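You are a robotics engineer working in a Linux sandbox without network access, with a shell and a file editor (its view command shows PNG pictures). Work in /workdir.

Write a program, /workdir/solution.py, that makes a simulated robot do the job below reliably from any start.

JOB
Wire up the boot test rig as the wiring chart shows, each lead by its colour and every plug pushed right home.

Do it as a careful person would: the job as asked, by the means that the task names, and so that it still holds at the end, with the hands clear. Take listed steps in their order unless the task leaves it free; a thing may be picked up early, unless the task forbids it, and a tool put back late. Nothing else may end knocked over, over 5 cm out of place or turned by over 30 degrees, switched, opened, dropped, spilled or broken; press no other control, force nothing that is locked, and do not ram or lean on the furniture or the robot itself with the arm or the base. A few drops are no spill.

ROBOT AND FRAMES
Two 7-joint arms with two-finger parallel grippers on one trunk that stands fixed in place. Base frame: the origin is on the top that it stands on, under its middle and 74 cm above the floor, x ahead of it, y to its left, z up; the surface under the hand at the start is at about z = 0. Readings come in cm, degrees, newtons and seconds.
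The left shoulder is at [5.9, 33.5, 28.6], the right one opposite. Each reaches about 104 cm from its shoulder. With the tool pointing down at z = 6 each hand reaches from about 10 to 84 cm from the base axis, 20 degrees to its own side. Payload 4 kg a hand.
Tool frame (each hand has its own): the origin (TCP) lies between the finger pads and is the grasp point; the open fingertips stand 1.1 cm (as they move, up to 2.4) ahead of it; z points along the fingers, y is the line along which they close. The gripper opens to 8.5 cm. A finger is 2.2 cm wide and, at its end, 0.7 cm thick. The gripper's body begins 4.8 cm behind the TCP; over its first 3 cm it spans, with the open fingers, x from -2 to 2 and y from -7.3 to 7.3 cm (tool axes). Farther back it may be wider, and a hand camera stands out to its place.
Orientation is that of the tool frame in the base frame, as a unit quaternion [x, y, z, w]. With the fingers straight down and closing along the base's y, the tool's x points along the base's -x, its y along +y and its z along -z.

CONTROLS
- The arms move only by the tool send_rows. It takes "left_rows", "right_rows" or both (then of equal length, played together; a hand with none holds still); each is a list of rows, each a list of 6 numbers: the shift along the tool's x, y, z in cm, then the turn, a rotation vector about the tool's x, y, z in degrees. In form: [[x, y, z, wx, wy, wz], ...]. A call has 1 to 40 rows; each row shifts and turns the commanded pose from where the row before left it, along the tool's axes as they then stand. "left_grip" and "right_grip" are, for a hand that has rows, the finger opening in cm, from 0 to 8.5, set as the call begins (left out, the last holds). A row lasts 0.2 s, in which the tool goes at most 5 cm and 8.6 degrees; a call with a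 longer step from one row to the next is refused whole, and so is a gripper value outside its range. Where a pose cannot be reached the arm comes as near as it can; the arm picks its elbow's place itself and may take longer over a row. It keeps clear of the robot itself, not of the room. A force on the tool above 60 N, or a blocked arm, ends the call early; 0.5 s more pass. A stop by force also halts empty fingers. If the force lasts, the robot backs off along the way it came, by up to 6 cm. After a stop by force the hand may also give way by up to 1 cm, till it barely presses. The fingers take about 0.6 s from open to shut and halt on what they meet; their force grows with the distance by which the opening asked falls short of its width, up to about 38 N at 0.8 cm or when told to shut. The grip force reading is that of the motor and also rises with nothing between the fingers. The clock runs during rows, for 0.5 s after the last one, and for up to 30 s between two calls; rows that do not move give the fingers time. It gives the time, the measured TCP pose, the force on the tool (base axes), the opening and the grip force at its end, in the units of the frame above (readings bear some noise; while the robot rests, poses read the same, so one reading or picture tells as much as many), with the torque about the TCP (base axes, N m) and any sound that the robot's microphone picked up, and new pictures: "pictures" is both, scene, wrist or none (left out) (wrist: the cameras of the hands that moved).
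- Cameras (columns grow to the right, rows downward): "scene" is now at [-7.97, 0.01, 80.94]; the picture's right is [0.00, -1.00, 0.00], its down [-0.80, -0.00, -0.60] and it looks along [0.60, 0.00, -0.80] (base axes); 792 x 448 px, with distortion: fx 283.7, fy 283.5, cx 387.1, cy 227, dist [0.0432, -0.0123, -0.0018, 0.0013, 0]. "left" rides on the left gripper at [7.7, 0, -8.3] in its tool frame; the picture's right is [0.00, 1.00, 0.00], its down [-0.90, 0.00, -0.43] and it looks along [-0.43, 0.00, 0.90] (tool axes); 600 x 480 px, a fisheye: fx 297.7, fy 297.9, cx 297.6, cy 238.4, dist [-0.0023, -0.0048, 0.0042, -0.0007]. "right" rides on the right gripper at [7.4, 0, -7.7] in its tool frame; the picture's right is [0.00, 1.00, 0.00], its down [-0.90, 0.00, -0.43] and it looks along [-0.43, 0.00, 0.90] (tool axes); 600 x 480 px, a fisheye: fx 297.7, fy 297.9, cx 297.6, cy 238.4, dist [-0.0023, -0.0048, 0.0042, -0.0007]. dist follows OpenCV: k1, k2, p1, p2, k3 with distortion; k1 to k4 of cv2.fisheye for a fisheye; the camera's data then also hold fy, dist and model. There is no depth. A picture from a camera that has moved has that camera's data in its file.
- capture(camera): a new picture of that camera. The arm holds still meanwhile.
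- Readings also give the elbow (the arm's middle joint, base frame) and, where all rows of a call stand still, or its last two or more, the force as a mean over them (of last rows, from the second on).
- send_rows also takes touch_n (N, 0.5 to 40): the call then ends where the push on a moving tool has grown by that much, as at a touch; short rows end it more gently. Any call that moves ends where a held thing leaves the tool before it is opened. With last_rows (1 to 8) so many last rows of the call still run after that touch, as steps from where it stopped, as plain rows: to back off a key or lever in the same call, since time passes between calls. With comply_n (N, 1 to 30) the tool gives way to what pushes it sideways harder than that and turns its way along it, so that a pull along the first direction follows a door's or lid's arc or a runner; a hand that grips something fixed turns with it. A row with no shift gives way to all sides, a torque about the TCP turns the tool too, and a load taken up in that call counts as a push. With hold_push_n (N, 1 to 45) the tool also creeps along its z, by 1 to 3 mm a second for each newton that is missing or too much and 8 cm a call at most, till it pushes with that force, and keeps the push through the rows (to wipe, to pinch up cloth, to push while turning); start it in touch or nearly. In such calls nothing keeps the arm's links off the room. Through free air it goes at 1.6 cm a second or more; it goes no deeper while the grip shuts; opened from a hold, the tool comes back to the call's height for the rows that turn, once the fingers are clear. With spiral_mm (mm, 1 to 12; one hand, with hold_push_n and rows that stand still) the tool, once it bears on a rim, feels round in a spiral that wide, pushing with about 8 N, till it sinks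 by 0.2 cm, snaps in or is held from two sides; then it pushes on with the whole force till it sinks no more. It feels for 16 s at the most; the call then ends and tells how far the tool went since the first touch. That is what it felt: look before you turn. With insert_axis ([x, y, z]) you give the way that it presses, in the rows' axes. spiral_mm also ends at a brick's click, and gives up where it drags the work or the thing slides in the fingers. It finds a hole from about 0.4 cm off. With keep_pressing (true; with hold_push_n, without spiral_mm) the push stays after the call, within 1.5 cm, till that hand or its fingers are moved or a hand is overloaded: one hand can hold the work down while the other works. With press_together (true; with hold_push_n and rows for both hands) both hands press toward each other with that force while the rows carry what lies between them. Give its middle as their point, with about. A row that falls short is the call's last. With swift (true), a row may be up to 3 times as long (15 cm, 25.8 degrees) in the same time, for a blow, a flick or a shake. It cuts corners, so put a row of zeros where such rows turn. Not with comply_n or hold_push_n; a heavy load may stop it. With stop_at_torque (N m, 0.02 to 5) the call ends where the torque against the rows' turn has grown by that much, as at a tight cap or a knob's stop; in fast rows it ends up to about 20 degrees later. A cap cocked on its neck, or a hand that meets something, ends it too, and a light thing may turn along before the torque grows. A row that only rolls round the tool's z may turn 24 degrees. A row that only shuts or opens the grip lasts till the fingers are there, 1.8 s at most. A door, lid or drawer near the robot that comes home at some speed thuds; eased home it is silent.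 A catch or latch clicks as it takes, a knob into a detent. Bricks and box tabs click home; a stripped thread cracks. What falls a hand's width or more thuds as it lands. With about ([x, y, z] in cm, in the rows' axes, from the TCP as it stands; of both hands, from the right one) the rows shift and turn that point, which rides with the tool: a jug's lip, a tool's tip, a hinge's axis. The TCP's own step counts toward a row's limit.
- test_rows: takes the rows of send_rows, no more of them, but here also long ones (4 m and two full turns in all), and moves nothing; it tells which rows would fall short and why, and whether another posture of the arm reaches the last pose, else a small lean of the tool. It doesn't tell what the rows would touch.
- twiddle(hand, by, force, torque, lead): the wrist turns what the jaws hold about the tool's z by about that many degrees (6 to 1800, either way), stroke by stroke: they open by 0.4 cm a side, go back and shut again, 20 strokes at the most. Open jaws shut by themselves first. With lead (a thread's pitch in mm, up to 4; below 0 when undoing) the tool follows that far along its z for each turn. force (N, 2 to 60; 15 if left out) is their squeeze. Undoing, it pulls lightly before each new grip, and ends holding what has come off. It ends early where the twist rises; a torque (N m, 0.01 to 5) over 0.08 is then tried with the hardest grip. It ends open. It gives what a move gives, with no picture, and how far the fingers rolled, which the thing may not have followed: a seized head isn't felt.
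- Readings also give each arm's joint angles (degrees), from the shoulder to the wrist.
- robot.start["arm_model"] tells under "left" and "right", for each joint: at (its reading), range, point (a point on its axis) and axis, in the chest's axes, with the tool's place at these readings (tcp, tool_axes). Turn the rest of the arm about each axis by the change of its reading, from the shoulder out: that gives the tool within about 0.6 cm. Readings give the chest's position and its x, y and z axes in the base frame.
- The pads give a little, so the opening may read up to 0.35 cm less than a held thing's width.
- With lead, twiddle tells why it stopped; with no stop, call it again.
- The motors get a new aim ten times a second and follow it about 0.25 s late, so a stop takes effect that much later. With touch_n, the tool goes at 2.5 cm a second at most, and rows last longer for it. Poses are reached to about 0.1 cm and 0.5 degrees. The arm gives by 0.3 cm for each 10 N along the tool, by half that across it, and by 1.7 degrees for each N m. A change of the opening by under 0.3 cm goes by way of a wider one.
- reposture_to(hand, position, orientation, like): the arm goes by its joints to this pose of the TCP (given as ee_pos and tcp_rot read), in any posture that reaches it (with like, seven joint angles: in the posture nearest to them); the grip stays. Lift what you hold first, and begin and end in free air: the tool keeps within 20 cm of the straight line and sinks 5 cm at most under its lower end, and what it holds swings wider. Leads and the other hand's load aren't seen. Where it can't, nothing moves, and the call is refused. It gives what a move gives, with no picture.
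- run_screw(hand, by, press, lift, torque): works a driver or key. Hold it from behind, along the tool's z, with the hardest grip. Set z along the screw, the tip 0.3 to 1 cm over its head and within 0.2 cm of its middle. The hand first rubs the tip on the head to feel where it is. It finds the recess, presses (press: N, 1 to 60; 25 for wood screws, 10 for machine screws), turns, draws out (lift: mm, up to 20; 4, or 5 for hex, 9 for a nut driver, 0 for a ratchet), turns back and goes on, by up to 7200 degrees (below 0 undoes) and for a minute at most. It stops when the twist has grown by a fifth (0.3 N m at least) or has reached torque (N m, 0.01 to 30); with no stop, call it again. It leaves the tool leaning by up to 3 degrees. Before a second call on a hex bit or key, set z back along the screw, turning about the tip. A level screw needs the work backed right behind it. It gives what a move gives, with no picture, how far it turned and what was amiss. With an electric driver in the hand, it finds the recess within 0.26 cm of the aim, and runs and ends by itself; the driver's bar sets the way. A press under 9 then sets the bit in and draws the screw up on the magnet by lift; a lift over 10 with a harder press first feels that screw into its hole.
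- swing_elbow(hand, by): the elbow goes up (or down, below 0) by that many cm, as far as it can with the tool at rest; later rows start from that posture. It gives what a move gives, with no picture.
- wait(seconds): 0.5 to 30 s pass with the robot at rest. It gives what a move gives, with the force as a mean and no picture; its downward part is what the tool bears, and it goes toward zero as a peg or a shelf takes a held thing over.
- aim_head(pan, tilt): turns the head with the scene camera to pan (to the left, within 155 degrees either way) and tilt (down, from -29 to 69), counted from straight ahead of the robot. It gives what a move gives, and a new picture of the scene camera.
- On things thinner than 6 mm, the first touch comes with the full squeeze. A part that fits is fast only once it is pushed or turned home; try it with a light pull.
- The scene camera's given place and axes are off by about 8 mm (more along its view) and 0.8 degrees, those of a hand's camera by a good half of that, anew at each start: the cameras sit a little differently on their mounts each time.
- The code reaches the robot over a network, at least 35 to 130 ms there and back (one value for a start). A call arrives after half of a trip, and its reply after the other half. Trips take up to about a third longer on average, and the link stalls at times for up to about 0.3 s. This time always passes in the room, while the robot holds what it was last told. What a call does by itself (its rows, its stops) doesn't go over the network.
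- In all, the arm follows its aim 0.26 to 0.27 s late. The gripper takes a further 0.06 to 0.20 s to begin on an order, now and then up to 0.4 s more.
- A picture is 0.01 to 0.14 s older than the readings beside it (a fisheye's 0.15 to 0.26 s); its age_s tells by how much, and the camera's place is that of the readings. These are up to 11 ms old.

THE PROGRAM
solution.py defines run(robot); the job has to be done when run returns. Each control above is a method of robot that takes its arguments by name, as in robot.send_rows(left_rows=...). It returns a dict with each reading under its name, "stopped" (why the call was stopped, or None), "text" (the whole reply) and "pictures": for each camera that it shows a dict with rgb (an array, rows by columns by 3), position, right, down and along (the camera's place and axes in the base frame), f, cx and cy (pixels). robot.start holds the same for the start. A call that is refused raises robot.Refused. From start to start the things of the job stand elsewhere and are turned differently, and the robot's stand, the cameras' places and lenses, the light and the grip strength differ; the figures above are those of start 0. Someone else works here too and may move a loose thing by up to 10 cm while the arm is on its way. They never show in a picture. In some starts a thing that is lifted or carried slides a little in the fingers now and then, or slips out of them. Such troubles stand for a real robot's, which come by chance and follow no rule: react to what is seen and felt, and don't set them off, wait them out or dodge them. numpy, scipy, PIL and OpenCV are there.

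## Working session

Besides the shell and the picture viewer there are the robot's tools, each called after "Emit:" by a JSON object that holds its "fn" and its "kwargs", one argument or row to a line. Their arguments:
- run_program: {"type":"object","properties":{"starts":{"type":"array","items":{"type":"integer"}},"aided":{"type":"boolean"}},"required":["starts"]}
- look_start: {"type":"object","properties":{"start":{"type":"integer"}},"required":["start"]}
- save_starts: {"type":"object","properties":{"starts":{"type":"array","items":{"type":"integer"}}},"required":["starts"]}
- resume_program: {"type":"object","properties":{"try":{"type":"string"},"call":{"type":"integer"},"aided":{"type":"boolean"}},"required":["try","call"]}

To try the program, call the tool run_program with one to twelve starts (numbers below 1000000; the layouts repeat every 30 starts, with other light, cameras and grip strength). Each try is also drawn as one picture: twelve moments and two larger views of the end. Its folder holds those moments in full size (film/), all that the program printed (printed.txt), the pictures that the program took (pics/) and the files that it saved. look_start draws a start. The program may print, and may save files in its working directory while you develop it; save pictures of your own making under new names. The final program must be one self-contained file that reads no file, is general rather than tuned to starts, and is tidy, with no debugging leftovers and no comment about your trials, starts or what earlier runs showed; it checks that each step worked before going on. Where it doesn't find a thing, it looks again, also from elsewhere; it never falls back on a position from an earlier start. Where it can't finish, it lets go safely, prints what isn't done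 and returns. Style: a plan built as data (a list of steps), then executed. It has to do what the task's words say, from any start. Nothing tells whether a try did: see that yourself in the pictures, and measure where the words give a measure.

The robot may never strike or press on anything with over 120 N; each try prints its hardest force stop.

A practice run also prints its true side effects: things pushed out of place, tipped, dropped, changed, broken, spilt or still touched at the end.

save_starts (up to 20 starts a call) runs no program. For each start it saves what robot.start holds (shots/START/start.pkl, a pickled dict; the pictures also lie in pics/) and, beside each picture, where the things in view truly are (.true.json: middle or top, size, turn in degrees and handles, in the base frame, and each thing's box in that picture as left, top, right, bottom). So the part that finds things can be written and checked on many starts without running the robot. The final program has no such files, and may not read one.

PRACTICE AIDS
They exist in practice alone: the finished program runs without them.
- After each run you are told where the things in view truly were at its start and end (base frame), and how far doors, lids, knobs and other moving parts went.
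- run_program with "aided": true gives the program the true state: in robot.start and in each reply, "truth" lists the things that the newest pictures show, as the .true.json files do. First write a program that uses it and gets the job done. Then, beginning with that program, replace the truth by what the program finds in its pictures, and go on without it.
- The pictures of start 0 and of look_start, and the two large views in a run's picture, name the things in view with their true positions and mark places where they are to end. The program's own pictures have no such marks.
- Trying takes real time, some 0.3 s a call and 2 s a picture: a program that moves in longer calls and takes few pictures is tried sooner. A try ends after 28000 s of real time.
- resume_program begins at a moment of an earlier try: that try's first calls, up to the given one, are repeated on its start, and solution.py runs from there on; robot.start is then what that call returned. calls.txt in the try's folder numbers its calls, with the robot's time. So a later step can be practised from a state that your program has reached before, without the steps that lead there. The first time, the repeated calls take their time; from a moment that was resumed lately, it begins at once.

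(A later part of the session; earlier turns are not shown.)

```bash
cd /workdir; cat src/c_plugs.py src/d_hand.py
```

```text
# ------------------------------------------------------------------------------------------------
# Finding the plugs

Plug = namedtuple('Plug', 'kind pose score')


def rod(front, back, width, height, corner):
    """The corners of a bar along x with rounded edges."""
    angles = np.radians(np.arange(11.25, 360, 22.5))
    ring = np.stack([np.cos(angles), np.sin(angles)], -1)
    ring = np.sign(ring) * (np.array([width, height]) / 2 - corner) + ring * corner
    return np.array([(x, y, z) for x in (front, back) for y, z in ring])


def plug_parts(kind):
    """A plug's body, its sleeve, its first bit of cable, and the room that its pin takes."""
    shape = SHAPES[kind]
    sleeve_end = -shape.length - SLEEVE_LENGTH
    return [rod(0, -shape.length, shape.width, shape.height, shape.corner),
            rod(-shape.length, sleeve_end, SLEEVE_WIDTH, SLEEVE_WIDTH, SLEEVE_WIDTH / 2),
            rod(sleeve_end, sleeve_end - 1.2, CABLE_WIDTH, CABLE_WIDTH, CABLE_WIDTH / 2),
            rod(shape.pin + 0.2, 0.15, shape.width - 0.1, 0.6, 0.2)]


def patch(xs, ys):
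    """Points 0.2 apart all over a level rectangle."""
    x, y = np.meshgrid(*(np.linspace(low, high, 2 + int((high - low) / 0.2)) for low, high in (xs, ys)))
    return np.stack([x.ravel(), y.ravel(), np.zeros(x.size)], -1)


def fill(image, points, value):
    hull = cv2.convexHull(np.round(np.clip(points, -2e4, 2e4) * 16).astype(np.int32))
    cv2.fillConvexPoly(image, hull, value, shift=4)


def colour_shares(rgb, visible):
    """How far each spot differs from the bare bench around it toward each lead's colour."""
    weight = np.repeat(visible[..., None], 3, -1).astype(np.float32)
    nearby = cv2.blur(rgb * weight, (81, 81)) / (cv2.blur(weight, (81, 81)) + 1e-6)
    small = cv2.resize(np.where(weight, rgb, nearby), None, fx=0.25, fy=0.25, interpolation=cv2.INTER_AREA)
    bench = cv2.medianBlur(np.round(np.clip(small, 0, 255)).astype(np.uint8), 17).astype(np.float32)
    bench = cv2.resize(cv2.blur(bench, (3, 3)), rgb.shape[1::-1])
    r, g, b = np.moveaxis((rgb + 2) / (bench + 2), -1, 0)
    red, blue = (r - g) / (r + g + b) / 0.25 - 0.15, (b - r) / (r + g + b) / 0.16 - 0.15
    grey = np.clip(1 - 2 * np.maximum(red, blue), 0, 1)
    headroom = np.clip(255 - bench, 6, 0.75 * bench + 6)
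    return {'red': red, 'blue': blue,
            'black': grey * (0.8 - np.maximum(r, b)) / 0.27,
            'white': grey * (((rgb - bench) / headroom)[..., :2].mean(-1) - 0.2) / 0.7}


class TopView:
    """A hand camera's picture laid flat on the bench, with a map for each lead's colour."""
    STEP, LEVEL = 0.08, 0.4

    def __init__(self, view, rig, fingers, feet):
        self.eye = view.camera.place
        self.corner = np.array([rig.place[0] + 2.5, self.eye[1] + self.eye[2], self.LEVEL])
        extent = np.array([2 * self.eye[2], self.corner[0] - self.eye[0] + 0.9 * self.eye[2]])
        spots = grid(self.corner, -LEFT * self.STEP, -AHEAD * self.STEP, *4 * (extent / self.STEP / 4).astype(int))
        pixels = view.project(spots)
        hand = np.zeros(view.rgb.shape[:2], np.uint8)
        fill(hand, view.project(fingers), 1)
        hidden = view.sample(pixels, cv2.dilate(hand, np.ones((7, 7), np.uint8))).astype(np.uint8)
        for box in BOXES.values():
            fill(hidden, self.cells(rig.apply([(x, y, z) for x in (-0.15, box.depth) for z in (0, box.height)
                                               for y in (box.right - 0.2, box.left + 0.2)])), 1)
        for foot in feet:
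            fill(hidden, self.cells(Pose(foot, turned(rise=90)).apply(rod(0, 14, 14, 14, 7))), 1)
        across = spots[..., 1] - rig.place[1]
        visible = view.shows(pixels, 8) & (hidden == 0) & (across > BENCH_RIGHT + 4) & (across < BENCH_LEFT - 4)
        self.visible = visible.astype(np.float32)
        self.maps = {colour: np.clip(share, 0, 1) * self.visible
                     for colour, share in colour_shares(view.sample(pixels), visible).items()}

    def cells(self, points):
        """Where points show in the maps, as column and row."""
        sight = np.asarray(points, float) - self.eye
        flat = self.eye + sight * (self.LEVEL - self.eye[2]) / np.minimum(sight[..., 2:], -1.0)
        return (self.corner - flat)[..., 1::-1] / self.STEP

    def spots(self, rows, columns):
        return self.corner - self.STEP * np.stack([rows, columns, np.zeros_like(rows)], -1)

    def read(self, image, points):
        return map_coordinates(image, np.moveaxis(self.cells(points)[..., ::-1], -1, 0), order=1)

    def blurred(self, image, by):
        return cv2.GaussianBlur(image, (0, 0), by / self.STEP)

    def distance_to(self, marked):
        return self.STEP * cv2.distanceTransform((~marked).astype(np.uint8), cv2.DIST_L2, 3)

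    def usable(self, colour):
        """Where a colour's map can be trusted: in view and not under another lead."""
        others = [self.maps[other] for other in self.maps if other not in (colour, 'black')]
        return self.visible * np.clip(1.2 - 1.6 * np.maximum.reduce(others), 0, 1)

    def solid(self, colour):
        """Where a lead surely shows; the shadows beside other leads don't count as black."""
        if colour != 'black':
            return self.maps[colour] > 0.5
        return (self.maps[colour] > 0.85) & (self.distance_to(self.usable(colour) < 0.5) > 0.8)

    def outline(self, colour, kind, pose):
        """Spots on and around a plug at this pose, and how much of each the plug would cover."""
        parts = plug_parts(kind)
        if colour == 'white':  # its shaded sides look like the bench
            parts[0][:, 2] = np.maximum(parts[0][:, 2], SHAPES[kind].height / 2 - 0.25)
        parts = [self.cells(pose.apply(part)) for part in parts]
        first = np.floor(np.concatenate(parts).min(0)) - 12
        size = (np.concatenate(parts).max(0) + 12 - first).astype(int)[::-1]
        fine, pin = np.zeros(size * 4, np.float32), np.zeros(size, np.uint8)
        for part in parts[:3]:
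            fill(fine, (part - first) * 4 + 1.5, 1.0)
        fill(pin, parts[3] - first, 1)
        cover = cv2.resize(fine, tuple(size[::-1].tolist()), interpolation=cv2.INTER_AREA)
        rows, columns = np.nonzero((self.distance_to(cover > 0.5) < 0.55) & ((pin == 0) | (cover > 0.9)))
        spots = self.spots(rows + first[1], columns + first[0])
        keep = (spots - self.spots(*parts[2].mean(0)[::-1])) @ pose.turn[:, 0] > 0
        return spots[keep], self.blurred(cover, 0.08)[rows, columns][keep]

    def fit(self, colour, kind, pose, usable):
        """The plug near this pose that best matches a colour's map; its score is 1 at best."""
        for _ in range(2):
            spots, cover = self.outline(colour, kind, pose)
            weight = self.read(usable, spots)
            middle = Pose(pose.apply(-1.6 * AHEAD))

            def moved(values):
                return middle @ Pose((*values[:2], 0), turned(values[2] * 30)) @ middle.inverse()

            def misses(values):
                return np.append(weight * (self.read(self.maps[colour], moved(values).apply(spots)) - cover), values)

            best = least_squares(misses, np.zeros(3), max_nfev=12)
            pose = moved(best.x) @ pose
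        seen = np.sum((weight * cover) ** 2)
        return Plug(kind, pose, (seen - 2 * best.cost) / max(seen, 0.7 * np.sum(cover ** 2)))

    def first_guess(self, colour, spot):
        """The rough pose of a plug whose body shows at a spot, by the side on which its cable leaves."""
        flat = patch((-4.8, 1.2), (-1.0, 1.0))
        plug = (flat[:, 0] < 0) & (abs(flat[:, 1]) < np.where(flat[:, 0] > -2.7, 0.7, 0.3))
        guesses = [Pose(spot, turned(yaw)) @ Pose(AHEAD * ahead)
                   for yaw in range(0, 360, 10) for ahead in np.arange(0.4, 2.5, 0.4)]
        seen = self.read(self.maps[colour], [guess.apply(flat) for guess in guesses])
        return guesses[np.argmin(np.sum((seen - plug) ** 2, -1))].shifted(-UP * self.LEVEL)

    def loose_plugs(self, colour, kinds, seats):
        """A colour's plugs on the bench, clearest first, each as its fit for every one of kinds."""
        usable = self.usable(colour)
        for seat in seats:
            fill(usable, self.cells(seat.apply(rod(0, -4.0, 2.0, 1.4, 0.5))), 0.0)
        thick = self.blurred(self.maps[colour] * usable, 0.4)
        found = []
        while len(found) < 6 and thick.max() > 0.55:
            row, column = np.unravel_index(np.argmax(thick), thick.shape)
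            cv2.circle(thick, (int(column), int(row)), round(1.8 / self.STEP), 0.0, -1)
            guess = self.first_guess(colour, self.spots(row, column))
            fits = {kind: self.fit(colour, kind, guess.shifted(UP * SHAPES[kind].height / 2), usable) for kind in kinds}
            found.append((max(fits.values(), key=lambda fit: fit.score), fits))
        plugs, taken = [], []
        for best, fits in sorted(found, key=lambda entry: -entry[0].score):
            middle = best.pose.apply(-1.6 * AHEAD)
            if best.score > 0.7 and all(np.any(abs(other.apply(middle) + 2 * AHEAD)[:2] > (3.5, 0.9)) for other in taken):
                plugs.append(fits)
                taken.append(best.pose.inverse())
        return plugs

    def plug_in(self, colour, kind, seat):
        """The plug that sticks in a socket, however far, or None."""
        usable, fits = self.usable(colour), []
        for gap in np.arange(-0.3, SHAPES[kind].pin + 0.3, 0.1):
            for aside in (-0.15, 0.0, 0.15):
                pose = seat @ Pose((-gap, aside, 0))
                spots, cover = self.outline(colour, kind, pose)
                weight = self.read(usable, spots) ** 2
                miss = np.sum(weight * (self.read(self.maps[colour], spots) - cover) ** 2)
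                seen = np.sum(weight * cover ** 2)
                fits.append(Plug(kind, seat @ Pose(-gap * AHEAD), (seen - miss) / max(seen, 0.25 * np.sum(cover ** 2))))
        best = max(fits, key=lambda fit: fit.score)
        return best if best.score > 0.7 and best.pose.distance(seat) < SHAPES[kind].pin + 0.1 else None

    def cable_poses(self, colour):
        """Poses along the thin stretches of a lead, taken to lie on the bench, x along the cable."""
        smooth = self.blurred(self.maps[colour], 0.2)
        thin = self.distance_to(self.blurred(self.maps[colour], 0.4) > 0.68) > 1.3
        ridge = smooth * (thin & self.solid(colour) & (self.distance_to(self.visible < 0.5) > 1.0))
        down, across = np.gradient(smooth)
        slopes = [self.blurred(product, 0.5) for product in (across * across - down * down, -2 * across * down)]
        poses = []
        while ridge.max() > 0.4:
            row, column = np.unravel_index(np.argmax(ridge), ridge.shape)
            cv2.circle(ridge, (int(column), int(row)), round(0.9 / self.STEP), 0.0, -1)
            yaw = np.degrees(np.arctan2(slopes[1][row, column], slopes[0][row, column])) / 2
            spot = self.spots(row, column)
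            poses.append(Pose(spot + (self.eye - spot) * (CABLE_WIDTH / 2 - self.LEVEL) / self.eye[2], turned(yaw)))
        return poses


# ------------------------------------------------------------------------------------------------
# The hands

TIP = 2.36  # from the TCP to the tips of nearly shut fingers
PAD_HALF_WIDTH, FINGER_THICKNESS = 1.1, 0.8
REST_POSTURE = [-8.0, 14.0, -12.0, 45.0, 3.0, 115.0, 150.0]
STILL = [0.0] * 6


def hand_points(opening, fingers_only=False):
    """Points all over the hand and its camera, in the tool frame."""
    def part(*levels):
        return np.array([(side * x, y, z) for x, ys, z in levels for y in ys for side in (-1, 1)])

    inner = opening / 2
    parts = [part((1.15, (inner, inner + FINGER_THICKNESS), TIP), (1.15, (inner, inner + 1.3), -1.2)),
             part((1.4, (inner, inner + 2.4), -1.0), (1.4, (2.0, 6.6), -5.0), (1.4, (2.0, 7.0), -7.0)),
             part((2.0, (inner, inner + 1.8), -1.8), (2.0, (0.4, 2.4), -6.0))]
    parts += [corners * (1, -1, 1) for corners in parts]
    if not fingers_only:
        parts += [part((2.0, (-4.0, 4.0), -4.8), (3.0, (-7.3, 7.3), -7.8), (4.5, (-4.5, 4.5), -12.0)),
                  part((2.8, (-4.5, 4.5), -6.0), (2.8, (-4.5, 4.5), -12.0)) + 7.7 * AHEAD]
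    shares = np.linspace(0, 0.5, 4)[:, None, None, None]
    return np.concatenate([(shares * corners[:, None] + (1 - shares) * corners[None]).reshape(-1, 3)
                           for corners in parts])


def row_between(before, after):
    step = before.inverse() @ after
    return [*step.place.tolist(), *Rotation.from_matrix(step.turn).as_rotvec(degrees=True).tolist()]


class Hand:
    """One arm; readings is the newest reply, shared by both."""

    def __init__(self, robot, side, readings):
        self.robot, self.side, self.readings = robot, side, readings
        self.outward = 1.0 if side == 'left' else -1.0
        self.rest = Pose((44, 33 * self.outward, 54), fingers_down(30 * self.outward, -5))
        self.mount = None
        model = robot.start['arm_model'][side]
        chest = Pose(readings['chest position'], np.transpose(readings['chest axes']))
        self.shoulder = chest.apply(model['point'][1])
        self.wrist = -UP * np.linalg.norm(np.subtract(model['tcp'], model['point'][5]))

    def read(self, name):
        return self.readings[f'{self.side}_{name}']

    @property
    def pose(self):
        return Pose(self.read('ee_pos'), Rotation.from_quat(self.read('tcp_rot')).as_matrix())

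    def slack(self, poses, wall):
        """Roughly how many cm the arm keeps from its limits on the way through these poses.

        A hand turned inward of its arm makes the elbow swing out, on the right toward the wall.
        """
        wrists = np.array([pose.apply(self.wrist) for pose in poses])
        arms = np.linspace(wrists, np.append(wrists[1:], wrists[-1:], 0), 5) - self.shoulder
        spans = np.linalg.norm(arms, axis=-1)
        headings = (np.array([pose.yaw - 180 for pose in poses]) * self.outward + 90) % 360 - 90
        inward = np.degrees(np.arctan2(arms[0, :, 1] * self.outward, arms[0, :, 0])) - headings
        elbow = self.shoulder[1] + 0.4 * arms[0, :, 1].min() - 0.5 * max(0.0, inward.max() + 8)
        other_arm = np.linalg.norm((wrists - self.shoulder * (1, -1, 1))[:, :2], axis=1)
        return min(spans.min() - 25.5, 72.0 - spans.max(), other_arm.min() - 19.5, (42 - inward.max()) / 4,
                   170 - headings.max(), 170 - np.ptp(headings), elbow - wall - 9 if self.outward < 0 else 9)

    def reaches(self, poses):
        rows = [row_between(*pair) for pair in zip([self.pose, *poses], poses)]
        return 'fall short' not in self.robot.test_rows(**{f'{self.side}_rows': rows})['text']

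    def send(self, rows, grip=None, **options):
        options[f'{self.side}_rows'] = rows
        if grip is not None:
            options[f'{self.side}_grip'] = float(grip)
        reply = self.robot.send_rows(**options)
        self.readings.update(reply)
        return reply

    def go(self, poses, pace, grip=None, **options):
        """Heads through the poses at pace cm a row; returns why it was stopped, if it was."""
        way = [self.pose]
        for pose in poses:
            start = way[-1]
            count = int(np.ceil(max(start.distance(pose) / pace, start.angle(pose) / 7.0, 0.5)))
            way += [start.toward(pose, (i + 1) / count) for i in range(count)]
        rows = [row_between(*pair) for pair in zip(way, way[1:])]
        for first in range(0, len(rows), 40):
            stopped = self.send(rows[first:first + 40], grip, **options)['stopped']
            if stopped:
                return stopped
        return None

    def move(self, *poses, pace=4.0, **options):
        """Goes through the poses in free air."""
        stopped = self.go(poses, pace, **options)
        if stopped:
            raise Setback(f'the {self.side} arm was {stopped}')
        if self.pose.distance(poses[-1]) > 1.5 or self.pose.angle(poses[-1]) > 4:
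            raise Setback(f'the {self.side} arm fell short of its aim')

    def settle(self, pose, within):
        """Takes out what a move left of the way to a pose."""
        for _ in range(3):
            if self.pose.distance(pose) > within:
                self.move(self.pose.toward(pose, 0.8))

    def feel(self, pose, force, pace):
        """Creeps toward a pose until the push on the tool has grown by force; tells whether it did."""
        return bool(self.go([pose], pace, touch_n=force))

    def grip(self, opening):
        self.send([STILL], opening)
        return self.read('grip_width')

    def picture(self):
        return self.send([STILL], pictures='wrist')['pictures'][self.side]

    def park(self):
        """Rises out of the other arm's way and takes a posture that leaves every joint room."""
        here = self.pose
        raised = here.shifted(UP * max(0.0, 17 - here.place[2]))
        self.go([raised, Pose((44, np.clip(here.place[1], -33, 33), 48), here.turn)], 4.8, grip=3.0)
        try:
            self.readings.update(self.robot.reposture_to(
                hand=self.side, position=self.rest.place.tolist(), like=REST_POSTURE,
                orientation=Rotation.from_matrix(self.rest.turn).as_quat().tolist()))
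        except self.robot.Refused:
            self.move(self.rest)
```

```bash
cd /workdir; cat src/e_job.py
```

```text
# ------------------------------------------------------------------------------------------------
# The job

Grasp = namedtuple('Grasp', 'hand tool way')  # tool: the tool's pose in the frame of what it holds
GRIP_BEHIND = 1.85  # from a plug's front to the middle of the pads
SPARE_OPENING = 1.0
CARRY_HEIGHT = 7.5
HOVER = 9.0 * UP
LEANS = (8, 5, 11, 2, 14, -1, 17, -4)  # fingers near upright get the deepest hold on a flat plug
SHIFT_LEANS = (0, 8, -8, 16, -16, 24, -24)
SURVEY_VIEWS = ((0, 0, 25, 0), (-3, -22, 12, -15), (-6, 22, 25, 10), (-12, 0, 8, 18), (-17, 0, 18, -10))


def tool_on(height, behind, lean, yaw=0.0):
    """The tool's pose in the frame of a thing that it holds with the fingertips on the bench."""
    turn = fingers_down(yaw, lean)
    lowest = PAD_HALF_WIDTH * abs(np.sin(np.radians(lean))) - height / 2
    return Pose(-behind * AHEAD - (TIP + lowest / np.cos(np.radians(lean))) * turn[:, 2], turn)


class Job:
    def __init__(self, robot):
        self.robot = robot
        readings = dict(robot.start)
        self.hands = [Hand(robot, side, readings) for side in ('left', 'right')]
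        self.feet = [np.zeros(3)] + [hand.shoulder * (1, 1, 0) for hand in self.hands]
        self.working = None
        self.rig = None
        self.last_seen = {}  # for a socket, the pose of the plug that belongs in it
        self.seated = set()
        self.tries = Counter()

    # ---- room

    def take_turn(self, hand):
        if self.working not in (None, hand):
            self.working.park()
        self.working = hand
        return hand

    def make_room(self):
        for hand in sorted(self.hands, key=lambda hand: -hand.outward * hand.pose.place[1]):
            hand.park()

    def clear_hands(self):
        self.take_turn(None)

    def seat(self, name):
        return self.rig @ Pose(socket_spot(name))

    def clearance(self, points):
        """The least distance from points to the boxes and the plugs in them."""
        points = self.rig.inverse().apply(points)
        blocks = [((0, box.right, 0), (box.depth, box.left, box.height)) for box in BOXES.values()]
        blocks += [socket_spot(name) + [(-4.5, -0.8, -0.8), (0, 0.8, 0.6)] for name in self.seated]
        return min(np.linalg.norm(np.clip(points, low, high) - points, axis=1).min() for low, high in blocks)

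    def grasps(self, tool, way, width):
        """The grasps, with their slack, by which a held thing can go through these poses."""
        poses = [pose @ tool for pose in way]
        slacks = [(hand.slack(poses, self.rig.place[1] + BENCH_RIGHT), hand) for hand in self.hands]
        found = [(slack, Grasp(hand, tool, poses)) for slack, hand in slacks if slack > 0]
        body = hand_points(width + SPARE_OPENING) if found else None
        return found if found and all(self.clearance(pose.apply(body)) > 0.3 for pose in poses) else []

    def choose(self, grasps):
        """The first of these grasps that the robot confirms it can carry out."""
        for grasp in islice(grasps, 8):
            if self.take_turn(grasp.hand).reaches([grasp.way[0].shifted(1.5 * HOVER), *grasp.way]):
                return grasp
        return None

    # ---- looking

    def survey(self):
        """Finds the rig and the hand cameras' mounts."""
        heads = ((0, 58), (0, 48), (-15, 62), (15, 62))
        roughs = (rough_rig(View(self.robot.aim_head(pan=pan, tilt=tilt)['pictures']['scene'])) for pan, tilt in heads)
        rough = next(filter(None, roughs), None)
        if rough is None:
            raise Setback('the rig is nowhere to be seen')
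        pictures = []
        for hand in self.hands:
            self.take_turn(hand)
            for across, yaw, lean, roll in SURVEY_VIEWS:
                pose = Pose((rough.place[0] - 5, across * hand.outward, 13),
                            fingers_down(yaw * hand.outward, lean, roll * hand.outward))
                if hand.reaches([pose]):
                    hand.move(pose)
                    pictures.append((hand.side, hand.picture()))
        rig, mounts, agreeing = calibrate(pictures, rough)
        if min(agreeing.values()) < 10:
            raise Setback('too few sockets showed clearly')
        self.rig = rig
        for hand in self.hands:
            hand.mount = mounts[hand.side]

    def look(self, hand):
        view = View(hand.picture(), hand.mount)
        fingers = hand.pose.apply(hand_points(hand.read('grip_width'), fingers_only=True))
        return TopView(view, self.rig, fingers, self.feet)

    def overview(self, y, back=0.0):
        """Looks down on the bench in front of the rig, about this y."""
        y = float(np.clip(y, max(-40, self.rig.place[1] + BENCH_RIGHT + 24), 40))
        hand = self.take_turn(max(self.hands, key=lambda hand: y * hand.outward + 28 * (hand is self.working)))
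        turn = fingers_down(np.clip(y * hand.outward - 20, 0, 20) * hand.outward, -20)
        pose = Pose((self.rig.place[0] - 2.6 - back, y, 17 + back), turn)
        raised = hand.pose.shifted(UP * max(0.0, 16 - hand.pose.place[2]))
        if not hand.reaches([raised, pose]):
            hand.park()
            raised = hand.pose
        hand.move(raised, pose, pace=4.8, grip=2.6)
        return self.look(hand)

    def loose_plugs(self, top, colour):
        """The loose plugs of a lead that a view shows, by the socket that each belongs in."""
        names = [name for name in CHART[colour] if name not in self.seated]
        kinds = [SOCKETS[name].kind for name in names]
        found = top.loose_plugs(colour, set(kinds), [self.seat(name) for name in self.seated])[:len(names)]

        def merit(pairs):
            plugs = [(fits[SOCKETS[name].kind], self.seat(name)) for name, fits in pairs]
            return sum(plug.score - 2e-5 * plug.pose.distance(seat) ** 2 for plug, seat in plugs)

        pairs = max((list(zip(order, found)) for order in permutations(names)), key=merit)
        plugs = {name: fits[SOCKETS[name].kind] for name, fits in pairs}
        self.last_seen.update({name: plug.pose for name, plug in plugs.items()})
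        return plugs

    def scan(self):
        """Notes where the leads lie."""
        sightings = {colour: [] for colour in CHART}
        for across in (-28, -3, 22):
            top = self.overview(self.rig.place[1] + across)
            for colour in CHART:
                sightings[colour].append(self.loose_plugs(top, colour))
        for found in sightings.values():
            best = max(found, key=lambda plugs: sum(plug.score for plug in plugs.values()))
            self.last_seen.update({name: plug.pose for name, plug in best.items()})

    def find(self, name):
        """A view that shows the plug for a socket, and that plug, whether loose or half in."""
        colour, seat = LEAD_OF[name], self.seat(name)
        y = 0.7 * self.last_seen.get(name, seat).place[1] + 0.3 * seat.place[1]
        tops = []
        for aside, back in ((0, 0), (8, 0), (-8, 5), (24, 3), (-24, 3)):
            tops.append(self.overview(y + aside + 3 * (self.tries[name] % 3 - 1), back))
            plug = self.loose_plugs(tops[-1], colour).get(name)
            if self.tries[name] > 1:
                plug = tops[-1].plug_in(colour, SOCKETS[name].kind, seat) or plug
            if plug:
                return tops[-1], plug
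        return tops[0], None

    def crowding(self, top, colour, places, width):
        """For each of these grip places on a lead, whether a lead or the unseen is in the fingers' way."""
        reach = width / 2 + 0.3 + FINGER_THICKNESS
        flat = patch((-1.3, 1.3), (-reach, reach))
        points = np.array([place.apply(flat) for place in places])
        crowded = top.read(top.visible, points).mean(-1) < 0.7
        for other, names in CHART.items():
            hanging = np.interp(self.rig.place[0] - points[..., :1], (4, 15), (SOCKET_HEIGHT - 0.5, 0)) * UP
            solid = top.solid(other).astype(np.float32)
            counted = abs(flat[:, 1]) > width / 2 + 0.6 if other == colour else np.ones(len(flat))
            for level in (points, points + hanging)[:1 + (other != colour and not self.seated.isdisjoint(names))]:
                crowded |= top.read(solid, level) @ counted > 3
        return crowded

    # ---- handling

    def take(self, hand, pose, width):
        """Closes on a thing with the fingertips on the bench; False if they can't get down there.

        The fingers narrow just above the bench, so that they come down inside any cable nearby.
        """
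        above = pose.shifted(UP * 1.4)
        hand.move(pose.shifted(UP * 6), above, pace=2.0, grip=width + SPARE_OPENING)
        hand.settle(above, 0.2)
        if not hand.feel(pose.shifted(UP * 0.45), 3, 0.25):
            hand.grip(width + 0.3)
            hand.feel(pose.shifted(-UP * 0.4), 4, 0.15)
        if hand.pose.place[2] - pose.place[2] > 0.13:
            self.let_go(hand, width)
            return False
        self.squeeze(hand, width)
        return True

    def squeeze(self, hand, width):
        felt = hand.grip(0)
        if abs(felt - width) > (0.14 if width > CABLE_WIDTH else 0.25):
            self.let_go(hand, max(felt, width))
            raise Setback(f'the fingers closed to {felt} cm on what should be {width} cm wide')

    def let_go(self, hand, width):
        hand.grip(width + SPARE_OPENING)
        hand.move(hand.pose.shifted(UP * 4 - AHEAD * 0.3), hand.pose.shifted(UP * 8 - AHEAD * 0.6), pace=2.0)

    def put_down(self, hand, pose, width):
        hand.feel(pose.shifted(UP * 0.7), 8, 1.0)
        hand.feel(hand.pose.shifted(-UP * 0.8), 3, 0.2)
        self.let_go(hand, width)

    def way_to_socket(self, kind, pose, name):
        """The poses through which a plug goes from the bench into its socket."""
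        seat, pin = self.seat(name), SHAPES[kind].pin
        from_face = -self.rig.inverse().apply(pose.apply(AHEAD * pin))[0]
        lifted = pose.shifted(UP * (CARRY_HEIGHT - pose.place[2]) - AHEAD * np.clip(4 - from_face, 0, 3))
        ready = seat @ Pose(-AHEAD * (pin + 0.4))
        above = ready.shifted(UP * (CARRY_HEIGHT - SOCKET_HEIGHT) - AHEAD * 0.4)
        return [pose, pose.toward(lifted, 0.5), lifted, lifted.toward(above, 0.5), above, ready, seat]

    def plugging_grasps(self, kind, pose, name):
        """The grasps that take a plug from this pose right into its socket, best first."""
        shape, way = SHAPES[kind], self.way_to_socket(kind, pose, name)
        if min(self.clearance(step.apply(rod(shape.pin, 0, 1, 1, 0.2))) for step in way[1:3]) < 0.2:
            return []
        rated = [(rank / 3 + max(0, 3 - slack) + (grasp.hand is not self.working), grasp)
                 for rank, lean in enumerate(LEANS)
                 for slack, grasp in self.grasps(tool_on(shape.height, GRIP_BEHIND, lean), way, shape.width)]
        return [grasp for _, grasp in sorted(rated, key=lambda entry: entry[0])]

    def connect(self, name):
        """Takes the plug for a socket there, or first to a place from where that can be done."""
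        self.tries[name] += 1
        colour, kind = LEAD_OF[name], SOCKETS[name].kind
        shape = SHAPES[kind]
        top, plug = self.find(name)
        if plug is None:
            self.shift(top, name, self.last_seen.get(name, self.seat(name)), by_cable=True)
            raise Setback('its plug is nowhere to be seen')
        if plug.pose.place[2] > SOCKET_HEIGHT / 2:
            return self.push_again(plug, name)
        grasp = self.choose(self.plugging_grasps(kind, plug.pose, name))
        if grasp is None:
            self.shift(top, name, plug.pose, by_cable=False)
            raise Setback('its plug lay out of reach')
        hand = grasp.hand
        hand.move(grasp.way[0].shifted(1.5 * HOVER), grasp.way[0].shifted(HOVER), grip=shape.width + SPARE_OPENING)
        close = self.look(hand)
        fits = [fits[kind].pose for fits in close.loose_plugs(colour, [kind], [self.seat(n) for n in self.seated])]
        pose = next((fit for fit in fits if fit.distance(plug.pose) < 1.0 and fit.angle(plug.pose) < 12), None)
        if pose is None:
            raise Setback("its plug wasn't where it had been seen")
        crowded = self.tries[name] % 4 and self.crowding(close, colour, [pose @ Pose(-GRIP_BEHIND * AHEAD)], shape.width)[0]
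        if crowded or not self.take(hand, pose @ grasp.tool, shape.width):
            self.shift(top, name, pose, by_cable=True)
            raise Setback("something lay in the fingers' way")
        taken_at = hand.pose
        held = taken_at.inverse() @ pose
        held = Pose(held.place * (1, 0, 1), grasp.tool.turn.T)
        way = [step @ held.inverse() for step in self.way_to_socket(kind, pose, name)]
        try:
            hand.move(*way[1:-1], pace=2.0, touch_n=10)
            hand.settle(way[-2], 0.1)
            self.push_home(hand, held, name)
        except Setback:
            self.give_back(hand, name, held, taken_at)
            raise

    def push_home(self, hand, held, name):
        """Pushes the held plug in until it snaps, tries it with a light pull and lets go."""
        seat, width = self.seat(name), SHAPES[SOCKETS[name].kind].width
        inward = seat.turn[:, 0]
        reply = hand.send([STILL] * 2, hold_push_n=25, spiral_mm=5, insert_axis=(inward @ hand.pose.turn).tolist())
        gap = -(seat.inverse() @ hand.pose @ held).place[0]
        if hand.read('grip_width') < width - 0.3:
            raise Setback('its plug slipped out of the fingers')
        if gap > (0.5 if 'snap' in str(reply.get('heard')) else 0.15 if self.tries[name] > 1 else -9):
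            raise Setback(f"its plug didn't snap in and stopped {gap:.1f} cm short")
        if not hand.feel(hand.pose.shifted(-inward * 0.6), 3, 0.05):
            raise Setback("its plug didn't hold against a light pull")
        self.seated.add(name)
        self.let_go(hand, width)

    def give_back(self, hand, name, held, taken_at):
        """After a mishap, lays the plug down where it came from, if the fingers still hold it."""
        if name in self.seated:
            return
        if hand.read('grip_width') > 0.5:
            if self.seat(name).distance(hand.pose @ held) < 4:
                hand.feel(hand.pose.shifted(-AHEAD * 2.5), 30, 0.5)
            over = taken_at.shifted(UP * max(1.0, hand.pose.place[2] - taken_at.place[2]))
            hand.feel(over, 10, 2.0)
            self.put_down(hand, Pose((*hand.pose.place[:2], taken_at.place[2]), hand.pose.turn), hand.read('grip_width'))
        self.last_seen[name] = hand.pose @ held

    def push_again(self, plug, name):
        """Grips a plug that sticks in its socket and pushes it home."""
        shape = SHAPES[plug.kind]
        way = [plug.pose, self.seat(name)]
        grasp = self.choose(grasp for lean in LEANS
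                            for _, grasp in self.grasps(tool_on(1.4, GRIP_BEHIND + 0.2, lean), way, shape.width))
        if grasp is None:
            raise Setback("its plug can't be reached in the socket")
        hand, pose = grasp.hand, grasp.way[0]
        hand.move(pose.shifted(HOVER), pose.shifted(UP * 2), pace=2.0, grip=shape.width + SPARE_OPENING)
        hand.move(pose, pace=0.4, touch_n=3)
        self.squeeze(hand, shape.width)
        held = hand.pose.inverse() @ plug.pose
        try:
            self.push_home(hand, held, name)
        except Setback:
            self.give_back(hand, name, held, Pose(pose.place - AHEAD * 5 - UP * (SOCKET_HEIGHT - 0.7), pose.turn))
            raise

    def clear_places(self, top, name, pose):
        """Free places near a plug from where it could go right into its socket, nearest first."""
        colour, kind = LEAD_OF[name], SOCKETS[name].kind
        anchors = [self.seat(other) for other in CHART[colour] if other in self.seated]
        places = [Pose((pose.place[0] + x, pose.place[1] + y, SHAPES[kind].height / 2), turned(pose.yaw * share))
                  for x in range(-16, 17, 2) for y in range(-16, 17, 2) for share in (0, 0.5, 1) if np.hypot(x, y) > 3.5]
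        places = [place for place in places if place.place[0] < self.rig.place[0] - 4
                  and all(place.distance(anchor) < 22 for anchor in anchors)]
        crowded = self.crowding(top, colour, [place @ Pose(-GRIP_BEHIND * AHEAD) for place in places], 4.0)
        order = np.argsort([place.distance(pose) + abs(place.yaw) / 20 + 15 * full for place, full in zip(places, crowded)])
        for place in (places[index] for index in order):
            room = [place.shifted(by) for by in (AHEAD, -AHEAD, LEFT, -LEFT)]
            if all(self.plugging_grasps(kind, near, name) for near in room):
                yield place

    def shift(self, top, name, pose, by_cable):
        """Moves a plug to a better place, held by its body or else drawn along by its cable."""
        colour, shape = LEAD_OF[name], SHAPES[SOCKETS[name].kind]
        anchors = [self.seat(other) for other in CHART[colour] if other in self.seated]
        rear = pose @ Pose(-4 * AHEAD)
        cable = sorted((spot for spot in top.cable_poses(colour) if all(spot.distance(a) > 12 for a in anchors)), key=rear.distance)
        holds = [(pose @ Pose(-GRIP_BEHIND * AHEAD), shape.width, shape.height)][by_cable:]
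        holds += [(spot, CABLE_WIDTH, CABLE_WIDTH) for spot in cable[:12]]
        holds = [hold for hold in holds if not self.crowding(top, colour, [hold[0]], hold[1] + 0.4)[0]]
        places = list(islice(self.clear_places(top, name, pose), 12))

        def options():
            for spot, width, height in holds:
                lift = UP * (0.8 if width == CABLE_WIDTH else 2.0)
                for place in places:
                    end = place @ Pose((*pose.place[:2], place.place[2]), turned(pose.yaw)).inverse() @ spot
                    way = [spot, spot.shifted(lift), spot.toward(end, 0.5).shifted(lift), end.shifted(lift), end]
                    found = [entry for lean in SHIFT_LEANS for yaw in (0, 180)
                             for entry in self.grasps(tool_on(height, 0, lean, yaw), way, width)]
                    if found:
                        widths.append(width)
                        yield next((grasp for slack, grasp in found if slack > 1.5), found[0][1])

        widths = []
        grasp = self.choose(options())
        if grasp is None:
            raise Setback("its plug can't be got at")
        hand, width = grasp.hand, widths[-1]
        hand.move(grasp.way[0].shifted(1.5 * HOVER))
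        if self.take(hand, grasp.way[0], width):
            hand.go(grasp.way[1:-1], 2.0, touch_n=6)
            self.put_down(hand, Pose((*hand.pose.place[:2], grasp.way[0].place[2]), hand.pose.turn), width)

    def inspect(self):
        """Looks at every seated plug; one that has come out, or partly out, counts as loose again."""
        for across in (13, -8, -28):
            names = [name for name in self.seated if -11 < SOCKETS[name].y - across < 12]
            for aside in (0, 5):
                top = self.overview(self.rig.place[1] + across + aside) if names else None
                found = {name: top.plug_in(LEAD_OF[name], SOCKETS[name].kind, self.seat(name)) for name in names}
                names = [name for name, plug in found.items() if not plug or plug.pose.distance(self.seat(name)) > 0.35]
            for name in names:
                self.seated.discard(name)
                if not found[name] and name not in self.loose_plugs(top, LEAD_OF[name]):
                    self.seated.add(name)

    def steady(self):
        """After a setback, opens the working hand and lifts it clear."""
        if self.working:
            self.working.grip(max(2.6, self.working.read('grip_width')))
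            self.working.go([self.working.pose.shifted(UP * max(0.0, 11 - self.working.pose.place[2]))], 2.0)

    def socket_order(self):
        """The open sockets, in an order in which a plugged lead seldom hangs over a loose plug."""
        lying = {name: self.rig.inverse().apply(self.last_seen.get(name, self.seat(name)).apply(-GRIP_BEHIND * AHEAD))
                 for name in SOCKETS if name not in self.seated}

        def hindrance(first, later):
            left, right = (SOCKETS[name].y for name in CHART[first])
            corners = np.array([(0, left), (-10, left), (-15, (left + right) / 2), (-10, right), (0, right)])
            loop = np.linspace(corners[:-1], corners[1:], 12).reshape(-1, 2)
            return sum(max(0.0, 1 - np.linalg.norm(loop - lying[name][:2], axis=1).min() / 5) ** 2
                       for name in CHART[later] if name in lying)

        def cost(order):
            middles = [SOCKETS[CHART[colour][0]].y for colour in order]
            return sum(hindrance(*pair) for pair in combinations(order, 2)) + 1e-3 * np.abs(np.diff([20, *middles])).sum()

        names = []
        for colour in min(permutations(CHART), key=cost):
            ends = [name for name in CHART[colour] if name in lying]
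            lies_left = sum(lying[name][1] - SOCKETS[name].y for name in ends) > 0
            names += ends[::-1] if lies_left else ends
        return names


# ------------------------------------------------------------------------------------------------
# The plan

Step = namedtuple('Step', 'title action arguments tries')
ROUNDS = 3


def carry_out(job, plan):
    """Does the steps in turn, each until it works or its tries are used up; tells whether all worked."""
    worked = 0
    for step in plan:
        for _ in range(step.tries):
            try:
                step.action(*step.arguments)
                worked += 1
                break
            except (Setback, job.robot.Refused) as setback:
                print(f'{step.title}: {setback}')
                job.steady()
    return worked == len(plan)


def run(robot):
    job = Job(robot)
    preparation = [Step('Make room', job.make_room, (), 2), Step('Find the rig', job.survey, (), 3)]
    carry_out(job, preparation)
    if job.rig:
        carry_out(job, [Step('Find the leads', job.scan, (), 2)])
        for _ in range(ROUNDS):
            wiring = [Step(f'Plug {LEAD_OF[name]} into {name}', job.connect, (name,), 5) for name in job.socket_order()]
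            if wiring:
                carry_out(job, wiring + [Step('Look the plugs over', job.inspect, (), 2)])
    carry_out(job, [Step('Clear the hands', job.clear_hands, (), 2)])
    undone = [f'{LEAD_OF[name]} in {name}' for name in SOCKETS if name not in job.seated]
    print('Not done: ' + ', '.join(undone) if undone else 'All eight plugs are home.')
```

```bash
cd /workdir; cat src/dev_truth.py; cat tmp/tp.py; cat tmp/arm.py; cat tmp/snap.py; ls tmp runs
```

```text
import pickle
np.set_printoptions(suppress=True, precision=2)
FRONT = {'banana': 1.0, 'wide': 1.33, 'slim': 1.43}
COUNT = [0]
_send = Hand.send
def send(self, rows, grip=None, **options):
    reply = _send(self, rows, grip, **options)
    if options.get('pictures'):
        COUNT[0] += 1
        p = reply['pictures'][self.side]
        p['truth'] = reply.get('truth'); p['n'] = COUNT[0]
        pickle.dump(dict(pic=p, side=self.side, tool=(self.pose.place, self.pose.turn), width=self.read('grip_width'), time=reply['time'],
                         mount=self.mount and (self.mount.place, self.mount.turn), rig=JOB.rig and (JOB.rig.place, JOB.rig.turn), seated=dict(JOB.seated)), open(f'snap_{COUNT[0]:03d}.pkl', 'wb'))
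    if abs(self.read('elbow')[1]) > 47: print('ELBOW', self.side, self.read('elbow'))
    return reply
Hand.send = send
def true_plugs(truth, colour=None):
    out = []
    for t in truth:
        w = t['name'].split()
        if w[-1] == 'plug' and colour in (None, w[0]):
            turn = turned(t['yaw'] + 90)
            out.append(Plug(w[0], w[1], Pose(np.array(t['centre']) + turn[:, 0] * FRONT[w[1]], turn), t))
    return out
def truth(self, view, colour, near):
    return sorted(true_plugs(view.picture['truth'], colour), key=lambda p: np.linalg.norm(p.pose.place - near))
Job.truth = truth
def note(self, view, plug, hand, held):
    est = hand.pose @ held
    t = self.truth(view, plug.colour, est.place)[0]
    print('   in hand', view.picture['n'], 'true-est', t.pose.place - est.place, round(t.pose.yaw - est.yaw), t.score['tilt'], 'w', hand.read('grip_width'))
Job.note = note
def run(robot):
    global JOB
    JOB = job = Job(robot)
    job.make_room()
    job.survey()
    hand = job.working
    r = robot.test_rows(**{hand.side + '_rows': hand.rows([Pose((30, 0, 5), fingers_down(170, 10))], 4)}); print(r)
    r = robot.test_rows(**{hand.side + '_rows': hand.rows([Pose((30, 0, 5), fingers_down(10, 10))], 4)}); print(r)
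    job.overview(job.rig.place[1] + 14)
    for colour in ('white', 'blue', 'red', 'black'):
        for k in range(2):
            names = [n for n in CHART[colour] if n not in job.seated]
            try:
                view = job.overview(job.rig.place[1] + np.mean([SOCKETS[n].y for n in CHART[colour]]))
                plugs = [p for p in true_plugs(view.picture['truth'], colour) if p.pose.place[2] < 3]
                print('SEEN', view.picture['n'], [(p.score['centre'], p.score['yaw'] + 90, p.score['tilt'], p.score['foot_top_z']) for p in plugs])
                plugs.sort(key=lambda p: -p.pose.place[1])
                if colour in ('red', 'black'):
                    pairs = list(zip(plugs, names))
                else:
                    pairs = [(p, n) for p in plugs for n in names if SOCKETS[n].kind == p.kind]
                if pairs:
                    job.connect(*min(pairs, key=lambda pn: pn[0].pose.distance(job.seat(pn[1])) + 100 * (job.grasp_for(*pn) is None)))
            except Setback as e:
                print('SETBACK', e)
                job.working.grip(3); job.working.move(job.working.pose.shifted(UP * 10))
    job.overview(job.rig.place[1] + 10)
    job.overview(job.rig.place[1] - 20)
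    job.park(job.working)
import pickle,sys,glob,time
for f in ('a_model','b_rig','c_plugs','d_hand'): exec(open(f'src/{f}.py').read())
np.set_printoptions(precision=2,suppress=True,linewidth=200)
FRONT = {'banana': 1.0, 'wide': 1.33, 'slim': 1.43}
def true_plugs(truth):
    out=[]
    for t in truth:
        w=t['name'].split()
        if w[-1]=='plug':
            turn=turned(t['yaw']+90); out.append((w[0],w[1],Pose(np.array(t['centre'])+turn[:,0]*FRONT[w[1]],turn),t))
    return out
def load(f):
    d=pickle.load(open(f,'rb'))
    if d['mount'] is None or d['rig'] is None: return None
    v=View(d['pic'],Pose(*d['mount'])); rig=Pose(*d['rig']); tool=Pose(*d['tool'])
    d['top']=TopView(v,rig,tool.apply(hand_points(d['width'],True)),[(0,0,0),(5.9,33.5,0),(5.9,-33.5,0)]); d['view']=v; d['rigp']=rig
    return d
def finger_points(opening):
    p=hand_points(opening); return p[p[:,2]>-7.1][p[p[:,2]>-7.1][:,0]<3]
def draw(top,plugs):
    m=top.maps; im=np.zeros(top.visible.shape+(3,),np.float32)+top.visible[...,None]*110
    for c,col in (('red',(0,0,255)),('blue',(255,80,0)),('black',(0,0,0)),('white',(255,255,255))): im+=m[c][...,None]*(np.array(col)-im)
    im=im.astype(np.uint8)
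    for p in plugs:
        for part in plug_parts(p.kind)[:2]:
            cv2.polylines(im,[cv2.convexHull(np.round(top.cells(p.pose.apply(part))*16).astype(np.int32))],True,(0,255,0),1,cv2.LINE_AA,4)
    return im
if __name__=='__main__':
  for f in sorted(sum([glob.glob(a) for a in sys.argv[1:]],[])):
    t0=time.time(); d=load(f)
    if d is None or d['tool'][0][2]<8 or d['width']<1.9: continue
    top=d['top']; T=true_plugs(d['pic']['truth']); allp=[]
    for colour,names in CHART.items():
        kinds=sorted({SOCKETS[n].kind for n in names})
        seated=[d['rigp']@Pose(socket_spot(n)) for n in d['seated']]
        used=set()
        for fits in top.loose_plugs(colour,kinds,seated):
            p=max(fits.values(),key=lambda p:p.score); allp.append(p)
            i=min(range(len(T)),key=lambda i:T[i][2].distance(p.pose)+100*(T[i][0]!=colour)); t=T[i]
            e=(t[2].inverse()@p.pose); bad=np.linalg.norm(e.place)>1 or abs(e.yaw)>20
            if not bad: used.add(i)
            ang=np.degrees(np.arctan2(np.linalg.norm((p.pose.place-top.eye)[:2]),top.eye[2]))
            print(f[5:15],f[-7:-4],'FALSE' if bad else ('KIND' if t[1]!=p.kind else 'ok'),colour,t[1],{k:round(float(v.score),2) for k,v in fits.items()},e.place[:2],round(e.yaw,1),'h%d a%d'%(top.eye[2],ang), p.pose.place if bad else '')
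        for i,t in enumerate(T):
            if t[0]==colour and i not in used and t[2].place[2]<2 and top.read(top.visible,t[2].apply([(0,0,0),(-4,0,0)])).min()>0.9: print(f[5:15],f[-7:-4],'MISSED',colour,t[1],t[2].place)
    im=draw(top,allp)
    for c in CHART:
        for p in top.cable_poses(c): cv2.line(im,*[tuple(map(int,q)) for q in top.cells(p.apply([(0,-.6,0),(0,.6,0)]))],(0,255,255),1)
    cv2.imwrite(f'tmp/top_{f[5:15].strip("/")}_{f[-7:-4]}.png',im); print('   t',round(time.time()-t0,2))
import pickle,numpy as np
exec(open('src/a_model.py').read())
np.set_printoptions(suppress=True,precision=1,linewidth=200)
ST=pickle.load(open('shots/0/start.pkl','rb'))
class Arm:
    def __init__(s,side):
        m=ST['arm_model'][side]; s.at=np.array(m['at']); s.pt=np.array(m['point'])+[0,0,28.57]; s.ax=np.array(m['axis']); s.ax/=np.linalg.norm(s.ax,axis=1)[:,None]
        s.rng=np.array(m['range']); s.tool=Pose(np.array(m['tcp'])+[0,0,28.57],Rotation.from_matrix(np.array(m['tool_axes']).T).as_matrix())
        s.out=1 if side=='left' else -1
    def fk(s,q):
        T=Rotation.from_rotvec(s.ax*(q-s.at)[:,None],degrees=True).as_matrix()
        P=Pose(); pts=[];axs=[]
        for t,p,a in zip(T,s.pt,s.ax):
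            pts.append(P.apply(p)); axs.append(P.turn@a)
            P=P@Pose(p-t@p,t)
        return P@s.tool,np.array(pts),np.array(axs)
    def step(s,q,goal,null=None):
        for _ in range(4):
            P,pts,axs=s.fk(q)
            J=np.vstack([np.cross(axs,P.place-pts).T/30,axs.T])
            e=np.r_[(goal.place-P.place)/30,Rotation.from_matrix(goal.turn@P.turn.T).as_rotvec()]
            free=np.ones(7,bool)
            for k in range(3):
                Jf=J*free
                dq=np.degrees(Jf.T@np.linalg.solve(Jf@Jf.T+1e-5*np.eye(6),e))
                bad=((q+dq<s.rng[:,0])|(q+dq>s.rng[:,1]))&free
                if not bad.any(): break
                free&=~bad
            q=np.clip(q+dq,*s.rng.T)
        return q
    def go(s,q,goal):
        st=s.fk(q)[0]; n=int(max(st.distance(goal)/2,st.angle(goal)/3))+1
        lo=99
        for i in range(1,n+1):
            q=s.step(q,st.toward(goal,i/n)); lo=min(lo,s.fk(q)[1][3][1])
        s.lo=lo
        return q
if __name__=='__main__':
    for side,q in (('left',[-16.2, 6.8, -21.1, 63.9, 2.4, 109.6, 176.1]),('right',[123.8, -27.6, 75.9, 66.1, 30.4, 117.6, 145.6])):
        A=Arm(side); q=np.array(q); print(A.fk(q)[0].place,A.fk(q)[1][3])
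        for x, y, yaw, lean in [(34, 20, 0, 12), (34, 0, 0, 12), (34, -20, 0, 12), (27, -26, 33, 12), (27, -26, -33, 12), (34, 0, 0, 12), (34, 20, 0, 12), (34, 30, 0, 0), (34, 30, -30, 0), (34, 30, 30, 0), (34, 0, 0, 12)]:
            q=A.go(q,Pose((x,y*A.out,22),fingers_down(yaw*A.out,lean))); print(x,y,yaw,q,A.fk(q)[1][3])
import sys,pickle,cv2,numpy as np
# usage: snap.py run out cols crop(x0,y0,x1,y1) scale n...
run,out,cols,crop,scale=sys.argv[1:6]; cols=int(cols); scale=float(scale); x0,y0,x1,y1=map(int,crop.split(','))
ims=[]
for n in sys.argv[6:]:
    r=run
    if ':' in n: r,n=n.split(':')
    d=pickle.load(open(f'runs/{r}/snap_{int(n):03d}.pkl','rb')); im=np.ascontiguousarray(d['pic']['rgb'][y0:y1,x0:x1,::-1])
    im=cv2.resize(im,None,fx=scale,fy=scale,interpolation=cv2.INTER_CUBIC); cv2.putText(im,f'{r[:3]}:{n}',(3,14),0,0.5,(0,255,255),1); ims.append(im)
while len(ims)%cols: ims.append(np.zeros_like(ims[0]))
cv2.imwrite(out,np.vstack([np.hstack(ims[i:i+cols]) for i in range(0,len(ims),cols)]))
runs:
002_start1
004_start0
005_start0
006_start0
007_start0
008_start1
008_start2
008_start7
009_start7
010_start7
011_start7
012_start7

tmp:
a.png
arm.py
cam.py
col.py
col2.py
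exp_kin.py
exp_push.py
kin.py
lay.py
m.png
m0.png
m1.png
m2.png
meas.py
mont.py
mp.py
o.txt
obs.pkl
snap.py
t1.py
t2.py
t3.py
t4.py
t5.py
t6.py
t7.py
t8.py
top_008_start1_011.png
top_008_start1_012.png
top_008_start1_013.png
top_008_start1_018.png
top_008_start1_019.png
top_008_start1_024.png
top_008_start1_025.png
top_008_start1_030.png
top_008_start1_031.png
top_008_start1_036.png
top_008_start1_037.png
top_008_start1_042.png
top_008_start1_043.png
top_008_start1_048.png
top_008_start1_049.png
top_008_start1_054.png
top_008_start1_055.png
top_008_start1_060.png
top_008_start1_061.png
top_008_start2_011.png
top_008_start2_012.png
top_008_start2_013.png
top_008_start2_018.png
top_008_start2_019.png
top_008_start2_020.png
top_008_start2_025.png
top_008_start2_026.png
top_008_start2_031.png
top_008_start2_032.png
top_008_start2_037.png
top_008_start2_038.png
top_008_start2_043.png
top_008_start2_044.png
top_008_start2_049.png
top_008_start2_050.png
top_008_start2_055.png
top_008_start2_056.png
top_008_start7_011.png
top_008_start7_012.png
top_008_start7_013.png
top_008_start7_018.png
top_008_start7_019.png
top_008_start7_020.png
top_008_start7_025.png
top_008_start7_026.png
top_008_start7_031.png
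top_008_start7_032.png
top_008_start7_037.png
top_008_start7_038.png
top_008_start7_043.png
tp.py
```

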